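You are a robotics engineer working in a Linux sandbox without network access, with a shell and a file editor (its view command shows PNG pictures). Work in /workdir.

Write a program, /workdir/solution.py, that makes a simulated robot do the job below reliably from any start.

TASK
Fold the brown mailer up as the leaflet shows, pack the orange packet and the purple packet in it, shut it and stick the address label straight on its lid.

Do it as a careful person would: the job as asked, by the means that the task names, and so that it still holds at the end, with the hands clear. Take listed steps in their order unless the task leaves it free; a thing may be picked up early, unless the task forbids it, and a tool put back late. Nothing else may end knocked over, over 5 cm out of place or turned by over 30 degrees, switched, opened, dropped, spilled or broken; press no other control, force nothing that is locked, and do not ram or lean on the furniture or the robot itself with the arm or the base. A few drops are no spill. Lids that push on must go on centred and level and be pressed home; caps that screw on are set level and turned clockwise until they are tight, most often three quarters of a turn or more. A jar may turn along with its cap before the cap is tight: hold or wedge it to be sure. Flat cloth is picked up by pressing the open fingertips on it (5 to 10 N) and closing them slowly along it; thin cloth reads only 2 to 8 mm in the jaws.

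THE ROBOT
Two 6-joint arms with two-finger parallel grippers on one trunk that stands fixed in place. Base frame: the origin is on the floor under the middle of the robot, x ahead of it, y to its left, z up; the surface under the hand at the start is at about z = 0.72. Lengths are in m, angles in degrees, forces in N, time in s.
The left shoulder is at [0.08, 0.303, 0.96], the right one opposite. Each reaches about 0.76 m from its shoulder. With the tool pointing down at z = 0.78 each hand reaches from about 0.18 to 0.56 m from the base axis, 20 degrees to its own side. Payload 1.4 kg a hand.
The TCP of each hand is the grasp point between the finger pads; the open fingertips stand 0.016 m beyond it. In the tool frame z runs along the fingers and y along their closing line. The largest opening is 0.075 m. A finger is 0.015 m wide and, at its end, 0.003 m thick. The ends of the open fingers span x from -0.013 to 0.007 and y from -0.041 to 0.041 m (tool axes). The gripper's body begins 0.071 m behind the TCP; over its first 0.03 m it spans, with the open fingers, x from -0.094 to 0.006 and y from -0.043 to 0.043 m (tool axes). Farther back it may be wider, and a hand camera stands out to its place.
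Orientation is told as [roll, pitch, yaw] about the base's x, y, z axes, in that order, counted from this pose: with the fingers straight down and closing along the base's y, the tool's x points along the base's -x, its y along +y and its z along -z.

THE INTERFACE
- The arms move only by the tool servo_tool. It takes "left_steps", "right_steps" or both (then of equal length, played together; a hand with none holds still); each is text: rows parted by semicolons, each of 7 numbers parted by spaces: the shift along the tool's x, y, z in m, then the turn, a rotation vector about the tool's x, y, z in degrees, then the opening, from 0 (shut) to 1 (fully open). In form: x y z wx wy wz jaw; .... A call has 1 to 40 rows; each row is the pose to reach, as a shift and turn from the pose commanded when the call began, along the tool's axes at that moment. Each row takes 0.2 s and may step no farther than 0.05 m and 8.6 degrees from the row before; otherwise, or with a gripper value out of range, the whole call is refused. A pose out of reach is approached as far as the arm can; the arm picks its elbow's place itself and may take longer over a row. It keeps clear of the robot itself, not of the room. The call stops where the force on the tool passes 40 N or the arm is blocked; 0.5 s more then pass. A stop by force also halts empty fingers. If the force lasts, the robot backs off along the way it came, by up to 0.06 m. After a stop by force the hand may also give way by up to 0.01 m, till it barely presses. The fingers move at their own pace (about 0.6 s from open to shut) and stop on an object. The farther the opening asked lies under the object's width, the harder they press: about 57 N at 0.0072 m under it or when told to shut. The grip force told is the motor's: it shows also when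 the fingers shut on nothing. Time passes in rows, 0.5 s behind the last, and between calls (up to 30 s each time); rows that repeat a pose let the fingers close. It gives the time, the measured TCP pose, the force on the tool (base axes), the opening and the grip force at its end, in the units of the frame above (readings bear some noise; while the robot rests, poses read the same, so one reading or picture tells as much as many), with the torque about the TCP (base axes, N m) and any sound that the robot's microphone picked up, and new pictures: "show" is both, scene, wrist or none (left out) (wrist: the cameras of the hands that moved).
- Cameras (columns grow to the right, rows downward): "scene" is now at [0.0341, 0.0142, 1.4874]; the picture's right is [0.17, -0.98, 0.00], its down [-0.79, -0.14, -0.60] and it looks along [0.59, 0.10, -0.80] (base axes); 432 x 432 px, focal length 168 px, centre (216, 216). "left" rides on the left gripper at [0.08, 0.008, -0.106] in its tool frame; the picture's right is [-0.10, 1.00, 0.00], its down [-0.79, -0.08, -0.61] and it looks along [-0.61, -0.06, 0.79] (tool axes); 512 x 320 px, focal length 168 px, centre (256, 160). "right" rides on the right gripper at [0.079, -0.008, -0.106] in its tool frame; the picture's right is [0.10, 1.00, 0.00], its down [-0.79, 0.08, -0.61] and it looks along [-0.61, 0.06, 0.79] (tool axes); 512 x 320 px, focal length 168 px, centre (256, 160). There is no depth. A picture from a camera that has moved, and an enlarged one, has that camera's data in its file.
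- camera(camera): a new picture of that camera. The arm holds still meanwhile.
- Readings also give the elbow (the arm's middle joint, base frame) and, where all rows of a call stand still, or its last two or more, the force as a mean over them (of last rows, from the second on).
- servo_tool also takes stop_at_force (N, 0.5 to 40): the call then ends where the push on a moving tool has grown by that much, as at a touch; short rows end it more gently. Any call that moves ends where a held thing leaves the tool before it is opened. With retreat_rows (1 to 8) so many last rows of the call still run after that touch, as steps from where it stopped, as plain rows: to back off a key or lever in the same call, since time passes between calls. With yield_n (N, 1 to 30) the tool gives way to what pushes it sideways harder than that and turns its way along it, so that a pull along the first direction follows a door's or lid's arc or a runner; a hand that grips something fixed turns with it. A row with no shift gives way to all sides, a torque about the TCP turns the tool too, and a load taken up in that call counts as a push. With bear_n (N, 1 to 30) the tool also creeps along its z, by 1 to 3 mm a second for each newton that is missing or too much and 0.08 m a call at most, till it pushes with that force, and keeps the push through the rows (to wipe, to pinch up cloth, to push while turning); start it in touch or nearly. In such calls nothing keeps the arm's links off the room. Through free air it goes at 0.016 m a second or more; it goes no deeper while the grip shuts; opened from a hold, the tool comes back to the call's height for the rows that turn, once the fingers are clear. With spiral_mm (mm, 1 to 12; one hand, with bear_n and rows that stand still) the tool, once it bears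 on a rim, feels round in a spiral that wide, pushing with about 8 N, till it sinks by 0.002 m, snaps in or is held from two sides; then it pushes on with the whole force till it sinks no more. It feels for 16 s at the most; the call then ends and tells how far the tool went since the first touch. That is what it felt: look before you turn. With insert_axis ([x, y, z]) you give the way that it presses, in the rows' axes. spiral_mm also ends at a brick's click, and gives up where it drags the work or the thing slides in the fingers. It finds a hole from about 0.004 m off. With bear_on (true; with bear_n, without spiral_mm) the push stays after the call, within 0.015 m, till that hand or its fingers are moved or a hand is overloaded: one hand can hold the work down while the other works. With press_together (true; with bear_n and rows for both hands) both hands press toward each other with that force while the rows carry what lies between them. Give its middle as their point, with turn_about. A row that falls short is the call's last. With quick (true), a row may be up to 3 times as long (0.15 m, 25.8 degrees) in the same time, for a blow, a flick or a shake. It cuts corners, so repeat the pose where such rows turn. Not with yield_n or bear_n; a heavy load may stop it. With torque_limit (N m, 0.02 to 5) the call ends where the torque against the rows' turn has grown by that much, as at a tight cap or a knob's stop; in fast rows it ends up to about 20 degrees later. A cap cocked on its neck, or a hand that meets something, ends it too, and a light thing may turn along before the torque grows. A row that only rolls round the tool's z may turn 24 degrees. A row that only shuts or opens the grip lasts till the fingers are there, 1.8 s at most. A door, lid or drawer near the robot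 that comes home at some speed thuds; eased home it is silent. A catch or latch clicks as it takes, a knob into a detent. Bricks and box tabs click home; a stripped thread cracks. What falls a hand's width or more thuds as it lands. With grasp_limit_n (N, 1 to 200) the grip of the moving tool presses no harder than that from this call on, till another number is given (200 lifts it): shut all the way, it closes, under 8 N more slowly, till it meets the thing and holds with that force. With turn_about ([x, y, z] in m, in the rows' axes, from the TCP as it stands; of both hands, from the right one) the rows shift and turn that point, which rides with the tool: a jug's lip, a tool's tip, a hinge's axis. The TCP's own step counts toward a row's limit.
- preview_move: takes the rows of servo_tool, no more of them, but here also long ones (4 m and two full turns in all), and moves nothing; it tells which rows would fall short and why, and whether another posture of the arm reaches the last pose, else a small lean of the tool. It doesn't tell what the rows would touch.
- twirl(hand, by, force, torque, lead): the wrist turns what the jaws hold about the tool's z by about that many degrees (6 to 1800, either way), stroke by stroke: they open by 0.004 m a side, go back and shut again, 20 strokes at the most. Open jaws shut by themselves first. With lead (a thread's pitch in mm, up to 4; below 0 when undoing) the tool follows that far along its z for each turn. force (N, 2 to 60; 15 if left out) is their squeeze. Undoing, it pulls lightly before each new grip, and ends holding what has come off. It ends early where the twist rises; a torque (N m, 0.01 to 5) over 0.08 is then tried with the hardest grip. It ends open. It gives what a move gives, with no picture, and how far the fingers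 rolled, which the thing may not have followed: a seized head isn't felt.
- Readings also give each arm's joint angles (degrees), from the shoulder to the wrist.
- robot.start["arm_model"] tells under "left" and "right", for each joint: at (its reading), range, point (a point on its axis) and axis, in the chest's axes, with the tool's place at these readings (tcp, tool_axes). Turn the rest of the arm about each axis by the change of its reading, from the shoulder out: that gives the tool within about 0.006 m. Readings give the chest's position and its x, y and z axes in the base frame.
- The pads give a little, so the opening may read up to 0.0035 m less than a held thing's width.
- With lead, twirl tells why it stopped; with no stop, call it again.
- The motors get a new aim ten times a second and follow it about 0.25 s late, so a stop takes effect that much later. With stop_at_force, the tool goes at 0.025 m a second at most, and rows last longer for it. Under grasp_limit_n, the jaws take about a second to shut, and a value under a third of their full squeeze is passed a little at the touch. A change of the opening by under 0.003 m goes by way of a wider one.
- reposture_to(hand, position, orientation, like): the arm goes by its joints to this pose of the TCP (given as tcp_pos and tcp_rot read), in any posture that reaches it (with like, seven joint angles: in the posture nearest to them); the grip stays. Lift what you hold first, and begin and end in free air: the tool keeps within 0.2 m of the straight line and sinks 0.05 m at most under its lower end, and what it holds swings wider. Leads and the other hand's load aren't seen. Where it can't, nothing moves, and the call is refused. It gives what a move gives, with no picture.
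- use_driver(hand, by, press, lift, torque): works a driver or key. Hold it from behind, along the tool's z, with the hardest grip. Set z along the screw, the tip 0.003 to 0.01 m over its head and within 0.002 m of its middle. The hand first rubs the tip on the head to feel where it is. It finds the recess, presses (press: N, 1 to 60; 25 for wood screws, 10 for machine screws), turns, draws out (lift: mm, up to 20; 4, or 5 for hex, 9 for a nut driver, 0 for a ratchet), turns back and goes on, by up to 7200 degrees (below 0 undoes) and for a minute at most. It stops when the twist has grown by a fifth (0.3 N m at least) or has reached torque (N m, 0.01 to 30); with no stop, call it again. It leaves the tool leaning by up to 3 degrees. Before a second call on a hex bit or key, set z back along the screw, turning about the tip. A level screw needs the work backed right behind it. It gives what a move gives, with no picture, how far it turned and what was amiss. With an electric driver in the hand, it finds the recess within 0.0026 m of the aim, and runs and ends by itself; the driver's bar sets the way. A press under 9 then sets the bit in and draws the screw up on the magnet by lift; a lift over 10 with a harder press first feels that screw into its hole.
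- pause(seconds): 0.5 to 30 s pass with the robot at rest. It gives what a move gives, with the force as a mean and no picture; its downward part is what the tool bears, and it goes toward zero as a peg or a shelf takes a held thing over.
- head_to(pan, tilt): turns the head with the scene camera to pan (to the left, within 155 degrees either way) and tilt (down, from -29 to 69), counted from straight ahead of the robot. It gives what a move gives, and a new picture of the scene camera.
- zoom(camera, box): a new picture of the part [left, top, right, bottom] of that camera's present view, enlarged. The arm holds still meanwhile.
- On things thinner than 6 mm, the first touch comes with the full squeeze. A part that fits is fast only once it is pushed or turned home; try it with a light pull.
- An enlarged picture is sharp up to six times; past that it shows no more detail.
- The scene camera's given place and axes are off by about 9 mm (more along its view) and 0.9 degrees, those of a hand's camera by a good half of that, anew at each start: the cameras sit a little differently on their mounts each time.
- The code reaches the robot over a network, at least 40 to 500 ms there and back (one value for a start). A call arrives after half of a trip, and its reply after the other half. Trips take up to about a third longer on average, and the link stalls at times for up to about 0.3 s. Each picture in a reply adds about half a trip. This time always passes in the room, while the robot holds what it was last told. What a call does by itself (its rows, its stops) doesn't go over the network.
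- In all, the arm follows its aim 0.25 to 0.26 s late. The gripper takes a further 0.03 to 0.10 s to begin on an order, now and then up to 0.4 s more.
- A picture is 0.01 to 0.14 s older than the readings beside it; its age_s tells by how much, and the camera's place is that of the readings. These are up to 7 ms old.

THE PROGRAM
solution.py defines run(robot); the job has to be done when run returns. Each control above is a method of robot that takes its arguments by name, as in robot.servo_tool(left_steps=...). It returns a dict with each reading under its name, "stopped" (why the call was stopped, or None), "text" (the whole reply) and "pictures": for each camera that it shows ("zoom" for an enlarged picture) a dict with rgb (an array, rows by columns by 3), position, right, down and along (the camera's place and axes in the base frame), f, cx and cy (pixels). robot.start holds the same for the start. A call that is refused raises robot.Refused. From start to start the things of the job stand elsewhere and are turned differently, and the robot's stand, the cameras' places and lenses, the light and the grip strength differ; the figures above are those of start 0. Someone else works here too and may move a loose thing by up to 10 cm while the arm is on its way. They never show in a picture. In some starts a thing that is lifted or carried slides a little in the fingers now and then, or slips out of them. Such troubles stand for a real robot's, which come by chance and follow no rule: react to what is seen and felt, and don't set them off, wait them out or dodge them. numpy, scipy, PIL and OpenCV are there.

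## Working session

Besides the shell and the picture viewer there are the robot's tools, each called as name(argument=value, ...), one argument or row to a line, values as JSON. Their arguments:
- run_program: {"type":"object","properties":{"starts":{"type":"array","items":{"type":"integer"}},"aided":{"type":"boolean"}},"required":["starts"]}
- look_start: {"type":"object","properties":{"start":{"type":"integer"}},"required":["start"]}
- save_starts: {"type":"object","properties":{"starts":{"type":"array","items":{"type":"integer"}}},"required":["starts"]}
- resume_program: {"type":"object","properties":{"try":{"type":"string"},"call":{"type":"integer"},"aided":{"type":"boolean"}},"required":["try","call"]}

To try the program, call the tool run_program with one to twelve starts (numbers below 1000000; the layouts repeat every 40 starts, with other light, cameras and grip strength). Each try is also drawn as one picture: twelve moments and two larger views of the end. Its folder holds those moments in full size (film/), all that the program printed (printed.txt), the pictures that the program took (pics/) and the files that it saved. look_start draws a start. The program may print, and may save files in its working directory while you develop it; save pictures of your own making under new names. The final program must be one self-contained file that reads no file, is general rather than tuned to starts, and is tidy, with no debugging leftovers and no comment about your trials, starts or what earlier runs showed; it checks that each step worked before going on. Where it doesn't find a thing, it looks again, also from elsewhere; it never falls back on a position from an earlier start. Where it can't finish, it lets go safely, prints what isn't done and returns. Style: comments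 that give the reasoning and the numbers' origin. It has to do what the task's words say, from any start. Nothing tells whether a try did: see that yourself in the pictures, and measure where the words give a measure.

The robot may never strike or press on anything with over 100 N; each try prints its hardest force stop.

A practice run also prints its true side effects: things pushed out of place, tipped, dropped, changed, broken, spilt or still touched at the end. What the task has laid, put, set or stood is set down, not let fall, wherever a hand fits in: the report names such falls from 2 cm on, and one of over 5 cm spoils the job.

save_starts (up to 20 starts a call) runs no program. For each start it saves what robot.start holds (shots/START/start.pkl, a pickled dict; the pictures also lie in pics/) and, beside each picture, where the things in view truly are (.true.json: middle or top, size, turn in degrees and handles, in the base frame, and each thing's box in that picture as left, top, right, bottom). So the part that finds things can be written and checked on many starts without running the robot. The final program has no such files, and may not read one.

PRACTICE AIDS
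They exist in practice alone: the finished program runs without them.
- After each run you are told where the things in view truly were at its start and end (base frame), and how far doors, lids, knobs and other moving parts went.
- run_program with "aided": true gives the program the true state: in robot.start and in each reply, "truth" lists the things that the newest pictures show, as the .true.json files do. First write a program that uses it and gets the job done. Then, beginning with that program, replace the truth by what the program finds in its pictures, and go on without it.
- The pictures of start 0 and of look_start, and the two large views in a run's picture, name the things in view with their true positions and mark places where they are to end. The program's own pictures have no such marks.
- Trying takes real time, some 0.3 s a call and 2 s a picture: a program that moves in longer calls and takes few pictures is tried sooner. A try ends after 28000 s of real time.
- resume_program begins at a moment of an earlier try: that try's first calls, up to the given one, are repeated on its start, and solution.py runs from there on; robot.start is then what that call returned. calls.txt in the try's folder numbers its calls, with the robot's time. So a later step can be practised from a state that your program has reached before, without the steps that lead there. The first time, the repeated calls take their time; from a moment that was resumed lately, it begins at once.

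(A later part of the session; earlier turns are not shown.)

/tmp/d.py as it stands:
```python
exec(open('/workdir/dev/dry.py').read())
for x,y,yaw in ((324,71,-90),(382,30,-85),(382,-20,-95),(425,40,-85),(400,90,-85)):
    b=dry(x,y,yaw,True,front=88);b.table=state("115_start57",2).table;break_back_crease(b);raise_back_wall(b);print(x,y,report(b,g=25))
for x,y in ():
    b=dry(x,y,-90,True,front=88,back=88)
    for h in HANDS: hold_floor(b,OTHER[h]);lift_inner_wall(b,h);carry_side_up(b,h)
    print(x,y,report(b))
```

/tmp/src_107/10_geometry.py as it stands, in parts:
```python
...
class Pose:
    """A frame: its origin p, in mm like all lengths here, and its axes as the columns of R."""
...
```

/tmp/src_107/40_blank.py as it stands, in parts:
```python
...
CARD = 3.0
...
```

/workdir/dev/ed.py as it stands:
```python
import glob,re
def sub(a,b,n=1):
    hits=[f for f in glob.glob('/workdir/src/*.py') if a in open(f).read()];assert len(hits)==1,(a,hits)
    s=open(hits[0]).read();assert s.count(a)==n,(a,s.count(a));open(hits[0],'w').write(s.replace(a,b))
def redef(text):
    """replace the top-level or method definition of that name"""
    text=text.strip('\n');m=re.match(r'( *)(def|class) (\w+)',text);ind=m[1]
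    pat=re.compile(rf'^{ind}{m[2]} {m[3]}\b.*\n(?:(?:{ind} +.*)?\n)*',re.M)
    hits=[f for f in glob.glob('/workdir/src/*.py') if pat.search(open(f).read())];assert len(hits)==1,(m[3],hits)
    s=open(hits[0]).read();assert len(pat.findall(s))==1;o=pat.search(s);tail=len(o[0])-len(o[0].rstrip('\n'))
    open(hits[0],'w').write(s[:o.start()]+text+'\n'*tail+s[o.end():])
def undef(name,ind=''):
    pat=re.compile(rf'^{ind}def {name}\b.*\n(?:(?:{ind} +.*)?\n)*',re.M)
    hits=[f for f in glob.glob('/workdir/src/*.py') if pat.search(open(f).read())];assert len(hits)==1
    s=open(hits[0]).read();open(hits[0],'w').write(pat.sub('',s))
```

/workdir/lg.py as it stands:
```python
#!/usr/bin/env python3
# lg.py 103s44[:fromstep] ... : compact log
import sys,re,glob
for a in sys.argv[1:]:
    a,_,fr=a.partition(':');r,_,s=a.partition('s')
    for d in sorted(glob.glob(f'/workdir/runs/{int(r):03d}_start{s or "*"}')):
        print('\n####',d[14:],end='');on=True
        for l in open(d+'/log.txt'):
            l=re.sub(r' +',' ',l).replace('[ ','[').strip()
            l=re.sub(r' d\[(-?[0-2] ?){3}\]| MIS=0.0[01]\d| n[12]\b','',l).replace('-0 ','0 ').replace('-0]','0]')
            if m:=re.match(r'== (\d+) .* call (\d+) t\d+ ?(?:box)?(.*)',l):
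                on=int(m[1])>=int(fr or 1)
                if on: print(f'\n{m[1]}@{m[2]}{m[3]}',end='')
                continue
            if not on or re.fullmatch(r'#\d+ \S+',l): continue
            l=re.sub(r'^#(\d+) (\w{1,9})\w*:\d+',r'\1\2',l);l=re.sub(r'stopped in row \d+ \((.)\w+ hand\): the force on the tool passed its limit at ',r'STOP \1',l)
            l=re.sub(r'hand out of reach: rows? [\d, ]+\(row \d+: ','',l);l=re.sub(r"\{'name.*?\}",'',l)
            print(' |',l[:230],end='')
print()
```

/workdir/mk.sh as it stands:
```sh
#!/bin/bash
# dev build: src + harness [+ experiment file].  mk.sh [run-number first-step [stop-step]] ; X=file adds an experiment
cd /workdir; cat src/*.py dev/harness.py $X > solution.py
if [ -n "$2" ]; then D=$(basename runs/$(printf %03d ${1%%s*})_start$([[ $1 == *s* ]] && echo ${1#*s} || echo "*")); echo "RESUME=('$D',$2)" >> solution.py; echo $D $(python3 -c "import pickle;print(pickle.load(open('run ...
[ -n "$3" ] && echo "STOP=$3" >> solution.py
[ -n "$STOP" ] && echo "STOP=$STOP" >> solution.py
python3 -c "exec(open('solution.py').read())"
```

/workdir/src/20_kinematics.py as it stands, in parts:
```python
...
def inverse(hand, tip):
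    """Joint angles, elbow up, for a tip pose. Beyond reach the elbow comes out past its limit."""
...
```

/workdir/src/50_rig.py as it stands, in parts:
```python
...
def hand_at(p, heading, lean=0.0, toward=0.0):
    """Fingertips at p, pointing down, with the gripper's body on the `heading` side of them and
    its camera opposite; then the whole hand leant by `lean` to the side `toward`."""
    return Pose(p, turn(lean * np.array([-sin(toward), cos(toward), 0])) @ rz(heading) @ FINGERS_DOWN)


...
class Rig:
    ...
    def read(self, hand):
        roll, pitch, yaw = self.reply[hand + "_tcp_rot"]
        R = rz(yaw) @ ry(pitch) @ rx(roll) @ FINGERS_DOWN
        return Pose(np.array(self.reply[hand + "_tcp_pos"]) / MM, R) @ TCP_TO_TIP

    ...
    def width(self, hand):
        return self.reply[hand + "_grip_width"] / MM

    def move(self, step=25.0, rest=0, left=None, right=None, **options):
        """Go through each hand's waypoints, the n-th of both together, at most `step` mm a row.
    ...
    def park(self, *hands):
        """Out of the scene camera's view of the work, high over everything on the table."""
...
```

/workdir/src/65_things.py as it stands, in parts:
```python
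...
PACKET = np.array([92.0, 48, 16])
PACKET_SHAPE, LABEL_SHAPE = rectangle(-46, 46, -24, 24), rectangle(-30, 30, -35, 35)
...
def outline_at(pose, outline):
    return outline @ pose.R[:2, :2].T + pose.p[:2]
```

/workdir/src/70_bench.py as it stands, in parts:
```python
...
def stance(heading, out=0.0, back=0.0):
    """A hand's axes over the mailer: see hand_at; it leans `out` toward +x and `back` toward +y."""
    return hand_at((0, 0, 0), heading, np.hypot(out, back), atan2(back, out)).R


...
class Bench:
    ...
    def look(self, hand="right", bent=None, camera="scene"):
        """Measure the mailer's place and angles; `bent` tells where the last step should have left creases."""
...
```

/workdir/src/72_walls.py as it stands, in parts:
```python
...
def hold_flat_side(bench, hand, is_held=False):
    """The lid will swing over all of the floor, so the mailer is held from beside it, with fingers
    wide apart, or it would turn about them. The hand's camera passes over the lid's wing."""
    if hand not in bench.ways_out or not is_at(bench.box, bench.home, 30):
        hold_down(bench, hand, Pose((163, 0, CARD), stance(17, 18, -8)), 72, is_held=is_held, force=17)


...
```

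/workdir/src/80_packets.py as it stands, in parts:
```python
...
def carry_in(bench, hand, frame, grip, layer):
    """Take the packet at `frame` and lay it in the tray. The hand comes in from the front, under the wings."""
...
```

```bash
cd /workdir; N=$(ls runs | tail -1 | cut -c1-3); ./lg.py $N; grep -E "press_over|push_back|hold_down" runs/$N*/trace.txt | head -60; cat src/80_packets.py src/65_things.py
```

```text
#### 128_start61
3@99 [391 64] -86 | 114break_bac B=22
4@114 [382 65] -86 | 120raise_bac mv[-2 -5 2] B=80 | 127raise_bac mv[-3 -13 4] | 134raise_bac mv[-3 -15 5] | 147square_up mv[-3 -8 2] | 160raise_bac mv[-4 -21 6] | 168raise_bac mv[-4 -25 8] | 183square_up mv[-4 -19 5] B=76 | 193square_up mv[0 6 -2] | 206raise_bac mv[-5 -30 9] B=81
5@207 [356 70] -78
#121 t258 push_back_wall:4 d[-0 -0 0] B=79 |l [55 76 41] e[0 0 0] F[ 0 -9  3] w0.2 H32
#122 t261 push_back_wall:5 d[-0 -0 0] B=136 |l [56 26 32] e[-3  9  2] F[1 3 1] w0.2 H33
#123 t263 press_over:13 d[-0 1 -1] Lbe=-3 Rbe=-3 |l [56 22 32] e[-6 16  3] F[1 4 4] w0.2 H33
#124 t264 press_over:13 d[3 11 -4] B=138 |l [59 12 26] e[-6 15  3] F[3 0 4] w0.2 H32
#126 t280 push_back_wall:7 d[4 12 -4] Lbe=-1 Rbe=-1 |l [169 -36 120] e[-1 -1  0] F[ 0  5 -1] w0.2 H33
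#128 t285 push_back_wall:4 d[-0 -0 -0] B=80 |l [54 76 41] e[0 1 0] F[ 0 -2  0] w0.2 H31
#129 t287 push_back_wall:5 d[-0 1 -0] B=136 |l [56 26 33] e[-4  9  2] F[-1  7  0] w0.2 H32
#130 t289 press_over:13 d[0 4 -1] Lbe=-3 Rbe=-3 |l [57 20 31] e[-5 14  2] F[-1  5  2] w0.2 H31
#131 t291 press_over:13 d[4 14 -4] |l [61 11 25] e[-6 14  3] F[1 1 3] w0.2 H30
#133 t306 push_back_wall:7 d[5 15 -5] Lbe=-1 Rbe=-1 |l [171 -35 120] e[1 0 0] F[0 1 0] w0.2 H30
#153 t346 push_back_wall:4 d[0 -0 -0] B=77 |l [56 76 42] e[1 0 0] F[-1 -7  2] w0.2 H30
#154 t349 push_back_wall:5 d[0 -0 -0] B=135 |l [56 26 33] e[-3  9  2] F[ 0  6 -1] w0.2 H30
#155 t351 press_over:13 d[0 1 -0] Lbe=-3 Rbe=-3 |l [57 22 32] e[-5 15  3] F[-1  3  3] w0.2 H30
#156 t352 press_over:13 d[3 11 -3] B=138 |l [60 12 27] e[-6 15  4] F[-1  1  5] w0.2 H29
#157 t354 press_over:13 d[6 19 -6] |l [61 13 17] e[-7 16  4] F[1 3 4] w0.2 H30
#159 t369 push_back_wall:7 d[6 20 -6] Lbe=-1 Rbe=-1 |l [169 -35 118] e[-1  0 -2] F[1 4 0] w0.2 H30
#161 t374 push_back_wall:4 d[-0 0 -0] B=80 |l [56 76 41] e[1 0 0] F[ 1 -4  2] w0.2 H30
#162 t377 push_back_wall:5 d[-0 0 -0] B=135 |l [55 26 33] e[-4  9  2] F[0 7 0] w0.2 H30
#163 t379 press_over:13 d[-0 0 -0] |l [57 22 32] e[-7 15  4] F[0 0 4] w0.2 H31
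#164 t381 press_over:13 d[3 12 -3] Lbe=-3 Rbe=-3 |l [61 12 27] e[-7 15  3] F[1 1 5] w0.2 H30
#165 t383 press_over:13 d[7 24 -7] |l [67  8 16] e[-6 14  4] F[1 2 5] w0.2 H30
#167 t398 push_back_wall:7 d[8 25 -7] Lbe=-1 Rbe=-1 |l [169 -36 119] e[-1 -1 -1] F[0 4 0] w0.2 H30
#199 t459 push_back_wall:4 d[0 -1 -0] B=74 |l [56 76 40] e[ 2  0 -1] F[-1 -9  3] w0.2 H33
#200 t462 push_back_wall:5 d[0 0 -0] B=136 |l [56 27 32] e[-3 10  2] F[ 0  6 -1] w0.2 H32
#201 t464 press_over:13 d[0 0 -0] B=137 Lbe=-4 Rbe=-4 |l [55 22 31] e[-6 16  2] F[0 5 2] w0.2 H32
#202 t466 press_over:13 d[2 10 -3] |l [58 13 27] e[-7 17  4] F[1 4 5] w0.2 H31
#203 t467 press_over:13 d[9 28 -8] B=134 Lbe=-2 Rbe=-2 |l [64  4 15] e[-4 13  3] F[1 1 4] w0.2 H30
#205 t483 push_back_wall:7 d[9 29 -9] |l [170 -36 121] e[ 0 -1  1] F[ 1  6 -1] w0.2 H30
# ----------------------------------------------------------------- packets

GENTLE_GRIP_N = 6                   # the full squeeze crushes a packet


def reach_room(hand, tip):
    """Like joint_room, but an elbow that is nearly straight has only millimetres left."""
    return min(joint_room(hand, tip), inverse(hand, tip)[2] - JOINT_LOW[2] - 13)


def packet_grip(bench, packet):
    """The hand, and its pose in the packet's frame, that suit both the pick and the mailer best."""
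    options = []
    for hand, frame, lean in product(HANDS, (packet, packet @ Pose(R=rz(180))), range(15, 31, 5)):
        grip = hand_at((-8, 0, 5), 0, lean, 180)
        laid = bench.box @ Pose(R=rz(90 - 90 * SIDE[hand]))
        room = min(reach_room(hand, pose @ grip) for pose in (frame, frame.shifted(60 * Z), laid))
        options.append((min(room, 25) - abs(lean - 22) / 10, hand, frame, grip))
    return max(options, key=lambda option: option[0])


def carry_in(bench, hand, frame, grip, layer):
    """Take the packet at `frame` and lay it in the tray. The hand comes in from the front, under the wings."""
    def packet_at(x, y, z):
        return bench.box @ Pose((-x * SIDE[hand], y, z), rx(9) @ rz(90 - 90 * SIDE[hand]))

    def holding(x, y, z):
        return packet_at(x, y, z) @ grip

    rig, pick, level = bench.rig, frame @ grip, CARD + layer * PACKET[2] + 3
    rig.move(15, **{hand: pick})
    rig.move(rest=5, grasp_limit_n=GENTLE_GRIP_N, **{hand: (pick, 0)})
    if abs(rig.width(hand) - PACKET[1]) > 6:
        rig.move(15, **{hand: [(pick, FULL_OPENING), pick.shifted(70 * Z)]})
    else:
        # It is carried low, so that it would not fall far. The wrist cannot roll through a yaw of 180.
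        lifted, waiting = frame.shifted(32 * Z), packet_at(200, -60, 32)
        halfway = Pose((lifted.p + waiting.p) / 2, rz((lifted.yaw + waiting.yaw) / 2))
        rig.move(20, **{hand: [pose @ grip for pose in (lifted, halfway, waiting)]})
        bench.has_moved()
        beside, ahead, high, low = holding(165, -60, 75), holding(-4, -60, 75), holding(-4, -14, 70), holding(-4, 0, level)
        rig.move(20, **{hand: [holding(175, -60, 32), beside]})
        if rig.width(hand) > PACKET[1] - 6:
            rig.move(20, **{hand: [ahead, high]})
            rig.move(10, rest=2, **{hand: [holding(-4, -4, level + 12), low]})
            rig.move(rest=2, **{hand: (low, 56)})
            rig.move(12, **{hand: [holding(-4, -3, level + 20), (high, 10), ahead, beside]})
    rig.move(grasp_limit_n=200, **{hand: (rig.aim(hand).shifted(30 * Z), FULL_OPENING)})
    rig.park(hand)


def is_packed(bench, colour, layer):
    """Whether the packet's top shows against the card, and well within the walls."""
    picture = bench.rig.close_up(bench.box.p, 110)
    packet, contrast = match_outline(picture, coloured(picture, colour, 1), PACKET_SHAPE, (CARD + (layer + 1) * PACKET[2],),
                                     (0, 0), (45, 35), 1.5, range(0, 180, 5), bench.box)
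    return contrast > 0.17 and (abs(outline_at(bench.box.inverse() @ packet, PACKET_SHAPE)) < (78, 54)).all()


def pack(bench, colour, layer):
    rig = bench.rig
    rig.park(*HANDS)
    for _ in attempts(7, f"the {colour} packet does not go in"):
        packet = find_packet(rig, colour)
        room, hand, frame, grip = packet_grip(bench, packet)
        if room < 4:
            slide_packet(rig, packet, packet.p + 80 * unit(bench.box @ (-250, 0, 0) - packet.p))
            continue
        rig.move(35, **{hand: ((frame @ grip).shifted(70 * Z), FULL_OPENING)})
        # From above it, the hand's own camera tells whether the packet is still there.
        picture = rig.hand_picture(hand)
        frame, contrast = match_outline(picture, coloured(picture, colour), PACKET_SHAPE, (0, PACKET[2]), frame.p, (15, 15), 1,
                                        frame.yaw + np.arange(-9, 10, 1.5))
        if contrast < 0.6:
            rig.park(hand)
            continue
        carry_in(bench, hand, frame, grip, layer)
        bench.look()
        if is_packed(bench, colour, layer):
            return


# ------------------------------------------------------ what is on the table

PACKET = np.array([92.0, 48, 16])
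PACKET_SHAPE, LABEL_SHAPE = rectangle(-46, 46, -24, 24), rectangle(-30, 30, -35, 35)
PACKET_TINTS = {"orange": np.array([0.53, 0.88]), "purple": np.array([0.28, -0.55])}
FEEDER_HEIGHT = 75.0


def coloured(picture, colour, full=0.45):
    """1 from the share `full` of the packet's tint on; print and glare can pale it that much."""
    tint = PACKET_TINTS[colour]
    return np.clip(picture.tint @ tint / (tint @ tint) / full, 0, 1)


def white(picture):
    """Near 1 for the brightest colourless things in view."""
    blue = picture.smooth[..., 2]
    plain = (np.linalg.norm(picture.tint, axis=-1) < 0.14) | (blue > 235)
    return plain * np.clip(3 * blue / np.percentile(blue, 99.5) - 1.4, 0, 1)


def find(rig, what, likeness, outline, heights, near, side):
    """The pose of a flat oblong thing. It stands out by 0.9 or more; parts of the leaflet do by up to 0.65."""
    def likeliest(picture, middle=WORK_MIDDLE, reach=WORK_REACH):
        return match_outline(picture, likeness(picture), outline, heights, middle, reach, 4, range(0, 180, 12))[0]

    def places():
        """Where it was last seen, its half of the table, each part of the table, and what the hands' cameras show."""
        if near is not None:
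            yield near, "scene"
        yield likeliest(rig.close_up((WORK_MIDDLE[0] + 40, 260 * side, TABLE_Z), 360)), "scene"
        rig.park(*HANDS)
        for y, x in product(side * np.array((140, 400, -140, -400)), (330, 610)):
            yield likeliest(rig.close_up((x, y, TABLE_Z), 230), (x, y), (150, 150)), "scene"
        for hand in HANDS:
            yield likeliest(rig.hand_picture(hand)), hand

    best = 0.68, None
    for place, camera in places():
        picture = rig.close_up(place @ (0, 0, heights[-1]), 140, camera)
        pose, contrast = match_outline(picture, likeness(picture), outline, heights, place.p, (15, 15), 0.7,
                                       place.yaw + np.arange(-15, 16))
        best = max(best, (contrast, pose), key=lambda found: found[0])
        if contrast > 0.8:
            break
    if best[1] is None:
        raise Failed(f"the {what} is not to be seen")
    return best[1]


def find_packet(rig, colour, near=None):
    return find(rig, colour + " packet", lambda picture: coloured(picture, colour), PACKET_SHAPE, (0, PACKET[2]), near, 1)


def find_label(rig, near=None):
    """The label on its feeder, which gives it out toward the robot."""
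    label = find(rig, "label", white, LABEL_SHAPE, (FEEDER_HEIGHT,), near, -1)
    return on_table(*label.p[:2], wrap(label.yaw + 90, 180) - 90)


class Table:
    """A map of the table in cells of 5 mm; rows follow y and columns x."""

    CELL = 5
    x, y = np.meshgrid(np.arange(60, 900, CELL), np.arange(-620, 620, CELL))

    def __init__(self, picture, loose):
        """`loose` holds the outlines of the job's own things; all else that is not mat has to stay as it is."""
        mat = picture.from_above(picture.card, on_table(0, 0, 0), self.x[0], self.y[:, 0]) < -0.3
        mat = cv2.morphologyEx(mat.astype(np.uint8), cv2.MORPH_OPEN, np.ones((3, 3)))
        rows = mat.any(1) & (abs(self.y[:, 0]) < 380)
        self.edge = np.percentile(self.x[0, mat[rows].argmax(1)], 25) - self.CELL / 2
        taken = (mat == 0) & (self.x > self.edge + 10) & (self.area(loose, 20) == 0)
        taken = cv2.morphologyEx(taken.astype(np.float32), cv2.MORPH_OPEN, np.ones((3, 3)))
        self.taken = np.maximum(taken, self.x < 140)        # the robot's stand

    def area(self, outlines, margin=0, origin=None, shape=None):
        origin = (self.x[0, 0], self.y[0, 0]) if origin is None else origin
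        cells = np.zeros(shape or self.x.shape, np.float32)
        for outline in outlines:
            cv2.fillPoly(cells, [np.rint((outline - origin) / self.CELL).astype(np.int32)], 1)
        return cv2.dilate(cells, cv2.getStructuringElement(cv2.MORPH_ELLIPSE, (2 * margin // self.CELL + 1,) * 2))

    def overlap(self, cells, outlines, margin=0):
        """For each place of the outlines' origin, how many square mm of `cells` they cover."""
        kernel = self.area(outlines, margin, np.full(2, -70 * self.CELL), (141, 141))
        return cv2.filter2D(cells.astype(np.float32), -1, kernel, borderType=cv2.BORDER_REPLICATE) * self.CELL ** 2

    def distance(self, point):
        return np.hypot(self.x - point[0], self.y - point[1])

    def cheapest(self, cost):
        return np.array([self.x.flat[cost.argmin()], self.y.flat[cost.argmin()], TABLE_Z])

    def card_on_mat(self, picture):
        """picture.card without the table's wooden rim and whatever else looks like card beside the mat."""
        pixels = np.moveaxis(np.indices(picture.card.shape)[::-1], 0, -1)
        cells = (picture.on_level(pixels, TABLE_Z)[..., :2] - (self.x[0, 0], self.y[0, 0])) / self.CELL
        beside = np.maximum(cv2.dilate(self.taken, np.ones((3, 3))), self.x < self.edge + 7)
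        return np.where(sample(beside, cells) > 0.5, np.minimum(picture.card, 0), picture.card)


def outline_at(pose, outline):
    return outline @ pose.R[:2, :2].T + pose.p[:2]
```

```bash
cd /workdir; sed -i 's/^for x,y,h,o,bk in .*/for x,y,h,o,bk in [(x,y,h,l*cos(h),l*sin(h)) for x,y,h,l in ((163,-6,17,18),(165,-8,17,22),(160,-8,17,25),(165,-8,22,20),(170,-8,22,16),(170,-8,30,14),(172,-8,35,10),(172,-8,40,8))]:/' /tmp/e.py; python3 /tmp/e.py; grep -n "'H\|H{" dev/harness.py
```

```text
163 -6 17 17.213485607334636 5.262690685009262 {'f': 20, 'b': 55, 'c': 17} low xmax 291.0  23/5 39/5 39/5 21/5 8/5 40/5 30/5 43/5 36/5
165 -8 17 21.03870463118678 6.432177503900209 {'f': 23, 'b': 62, 'c': 23} low xmax 297.0  25/5 41/5 41/5 22/5 10/5 43/5 32/5 46/5 39/5
160 -8 17 23.907618899075885 7.309292618068419 {'f': 18, 'b': 62, 'c': 25} low xmax 295.0  26/5 42/5 41/5 23/5 10/5 44/5 32/5 47/5 40/5
165 -8 22 18.54367709133575 7.49213186831824 {'f': 19, 'b': 55, 'c': 22} low xmax 295.0  30/5 45/5 45/3 27/5 15/5 47/5 36/5 50/5 43/5
170 -8 22 14.834941673068599 5.993705494654592 {'f': 24, 'b': 55, 'c': 19} low xmax 297.0  28/5 44/5 44/5 26/5 14/5 45/5 35/5 48/5 41/5
170 -8 30 12.124355652982143 6.999999999999999 {'f': 19, 'b': 46, 'c': 19} low xmax 297.0  35/5 50/5 43/3 34/5 22/5 51/3 42/5 50/3 47/2
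172 -8 35 8.191520442889917 5.7357643635104605 {'f': 16, 'b': 39, 'c': 19} low xmax 295.0  38/5 51/3 43/3 37/5 25/5 51/3 45/5 51/3 48/2
172 -8 40 6.128355544951824 5.142300877492314 {'f': 13, 'b': 33, 'c': 20} low xmax 293.0  42/5 50/3 42/3 39/3 29/5 50/3 48/3 51/3 48/2
84:            if k.get(h) is None and h in b.ways_out: s+=f" H{np.linalg.norm(rig.reply[h+'_wrist_force']):.0f}"
```

```bash
cd /workdir; python3 - <<'E'
exec(open('dev/ed.py').read())
sub("Pose((163, 0, CARD), stance(17, 18, -8))","hand_at((160, -7, CARD), 17, 21, 17)")
E
python3 /tmp/d.py; ./mk.sh 115s61 3 5
```

```text
324 71 break_back_crease: G16
382 30 break_back_crease: G16
382 -20 break_back_crease: G16
425 40 break_back_crease: G16
400 90 break_back_crease: G16
115_start61 99
```

resume_program(
  try="115_start61",
  call=99,
  aided=true,
)

```text
start 61: the program ran to its end; ended at 290 s after 31 calls; force stops 0; side effects: none; picture: runs/129_start61/film.png
truly, at the start (base frame, m): brown mailer middle [0.485, 0.009, 0.721], turned -85.0 degrees; orange packet middle [0.417, 0.356, 0.728], turned 116.0 degrees; brown mailer inside top [0.489, 0.009, 0.723], turned -85.0 degrees; purple packet middle [0.666, 0.241, 0.728], turned -150.0 degrees; address label middle [0.463, -0.274, 0.795], turned -94.0 degrees; die spring middle [0.36, -0.584, 0.73], turned -90.0 degrees; brown mailer left front ear middle [0.398, 0.104, 0.721], turned to -0.0 degrees (shut 90.0, open 0.0); side guide middle [0.45, -0.56, 0.728], turned -90.0 degrees; die spring middle [0.36, -0.636, 0.73], turned -90.0 degrees; brown mailer left inner wall middle [0.47, 0.18, 0.721], turned to 0.0 degrees (shut 90.0, open 0.0); brown mailer left wall top middle [0.472, 0.15, 0.721], turned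 to 0.0 degrees (shut 90.0, open 0.0); brown mailer left outer wall middle [0.475, 0.12, 0.721], turned to -0.0 degrees (shut 90.0, open 0.0); brown mailer front wall middle [0.406, 0.002, 0.721], turned to 0.0 degrees (shut 90.0, open 0.0); side guide middle [0.45, -0.61, 0.728], turned -90.0 degrees; die spring middle [0.36, -0.688, 0.73], turned -90.0 degrees; label feeder middle [0.511, -0.277, 0.757], turned -94.0 degrees
truly, at the end (base frame, m): brown mailer middle [0.374, 0.066, 0.722], turned -86.0 degrees; orange packet middle [0.417, 0.356, 0.728], turned 116.0 degrees; brown mailer inside top [0.378, 0.066, 0.723], turned -86.0 degrees; purple packet middle [0.666, 0.241, 0.728], turned -150.0 degrees; address label middle [0.463, -0.274, 0.795], turned -94.0 degrees; brown mailer left lid wing middle [0.427, 0.161, 0.828], turned to 1.4 degrees (shut 90.0, open 0.0); brown mailer right lid wing middle [0.439, -0.022, 0.828], turned to 0.5 degrees (shut 90.0, open 0.0); brown mailer right front ear middle [0.321, -0.04, 0.747], turned to -13.1 degrees (shut 90.0, open 0.0); brown mailer left front ear middle [0.308, 0.164, 0.747], turned to -13.1 degrees (shut 90.0, open 0.0); brown mailer right inner wall middle [0.385, -0.106, 0.721], turned to 0.6 degrees (shut 90.0, open 0.0); brown mailer left inner wall middle [0.362, 0.237, 0.722], turned to 0.3 degrees (shut 90.0, open 0.0); brown mailer right wall top middle [0.383, -0.076, 0.722], turned to -0.6 degrees (shut 90.0, open 0.0); brown mailer left wall top middle [0.364, 0.207, 0.722], turned to -0.3 degrees (shut 90.0, open 0.0); brown mailer right outer wall middle [0.381, -0.045, 0.722], turned to 0.0 degrees (shut 90.0, open 0.0); brown mailer left outer wall middle [0.366, 0.176, 0.722], turned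 to 0.1 degrees (shut 90.0, open 0.0); brown mailer left back ear middle [0.424, 0.172, 0.747], turned to -7.6 degrees (shut 90.0, open 0.0)
truly, parts that move: brown mailer left front ear turns from 90 (shut) to 0 (open) degrees: -0 at the start, -13.2 to -0 on the way, -13.1 at the end; brown mailer left inner wall turns from 90 (shut) to 0 (open) degrees: 0 at the start, 0 to 0.3 on the way, 0.3 at the end; brown mailer left wall top turns from 90 (shut) to 0 (open) degrees: 0 at the start, -0.3 to 0 on the way, -0.3 at the end; brown mailer left outer wall turns from 90 (shut) to 0 (open) degrees: -0 at the start, -0 to 1.3 on the way, 0.1 at the end; brown mailer front wall turns from 90 (shut) to 0 (open) degrees: 0 at the start, 0 to 87.4 on the way, 86.6 at the end; brown mailer right front ear turns from 90 (shut) to 0 (open) degrees: -13.2 at the start, -13.2 to -13.1 on the way, -13.1 at the end; brown mailer right inner wall turns from 90 (shut) to 0 (open) degrees: 0.4 at the start, 0.3 to 0.8 on the way, 0.6 at the end; brown mailer right wall top turns from 90 (shut) to 0 (open) degrees: -0.3 at the start, -0.6 to -0.3 on the way, -0.6 at the end
```

```bash
cd /workdir; N=$(ls runs | tail -1 | cut -c1-3); ./lg.py $N; grep -E "press_over|push_back|hold_down" runs/$N*/trace.txt | head -30
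```

```text
#### 129_start61
3@99 [391 64] -86 | 114break_bac B=22
4@114 [382 64] -87 | 120raise_bac B=81 | 129raise_bac B=87 Lbe=-8 Rbe=-8.
5@130 [380 64] -86
#121 t258 push_back_wall:4 d[-1 -1 -1] B=80 |l [57 75 40] e[ 2  0 -1] F[ 1 -5  3] H23
#122 t260 push_back_wall:5 d[-1 -1 -1] B=135 |l [56 26 33] e[-3 10  3] F[0 5 0] H23
#123 t262 press_over:13 d[-1 -1 -1] B=137 Lbe=-3 Rbe=-3 |l [56 22 32] e[-5 16  3] F[0 5 3] H23
#124 t264 press_over:13 d[-1 0 -1] B=140 Lbe=-7 Rbe=-7 |l [56 21 29] e[-9 24  5] F[0 5 6] H23
#125 t266 press_over:13 d[0 0 -1] B=142 Lbe=-11 Rbe=-11 |l [56 21 26] e[-11  29   7] F[0 4 8] H23
#126 t268 press_over:13 d[0 0 -1] B=144 Lbe=-15 Rbe=-15 |l [56 21 24] e[-13  33   8] F[ 1  5 10] H24
#128 t283 push_back_wall:7 d[0 0 -1] Rbe=-8 |l [170 -36 120] e[ 0 -1  0] F[1 5 0] H24
```

```bash
cd /workdir; python3 - <<'E'
exec(open('dev/ed.py').read())
sub('''"""Take the packet at `frame` and lay it in the tray. The hand comes in from the front, under the wings."""''','''"""Take the packet at `frame` and lay it in the tray. The hand comes in from the front, under
    the wings. Returns whether the jaws still had the packet down there."""''')
sub("rig, pick, level = bench.rig, frame @ grip, CARD + layer * PACKET[2] + 3","rig, pick, level, is_laid = bench.rig, frame @ grip, CARD + layer * PACKET[2] + 3, False")
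sub('''            rig.move(rest=2, **{hand: (low, 56)})
''','''            is_laid = rig.width(hand) > PACKET[1] - 6
            rig.move(rest=2, **{hand: (low, 56)})
''')
sub('''FULL_OPENING)})
    rig.park(hand)


def is_packed(bench, colour, layer):
    """Whether the packet's top shows against the card, and well within the walls."""''','''FULL_OPENING)})
    rig.park(hand)
    return is_laid


def is_packed(bench, colour, layer, is_laid):
    """Whether the packet's top shows well within the walls. Glare can make it as pale as the card;
    then what the jaws felt has to do."""''')
sub("return contrast > 0.17 and (abs(outline_at(bench.box.inverse() @ packet, PACKET_SHAPE)) < (78, 54)).all()","return (abs(outline_at(bench.box.inverse() @ packet, PACKET_SHAPE)) < (78, 54)).all() if contrast > 0.17 else is_laid")
sub('''        carry_in(bench, hand, frame, grip, layer)
        bench.look()
        if is_packed(bench, colour, layer):''','''        is_laid = carry_in(bench, hand, frame, grip, layer)
        bench.look()
        if is_packed(bench, colour, layer, is_laid):''')
E
grep -n "is_packed\|carry_in" dev/harness.py src/*.py; ./mk.sh
```

```text
src/80_packets.py:22:def carry_in(bench, hand, frame, grip, layer):
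src/80_packets.py:55:def is_packed(bench, colour, layer, is_laid):
src/80_packets.py:81:        is_laid = carry_in(bench, hand, frame, grip, layer)
src/80_packets.py:83:        if is_packed(bench, colour, layer, is_laid):
```

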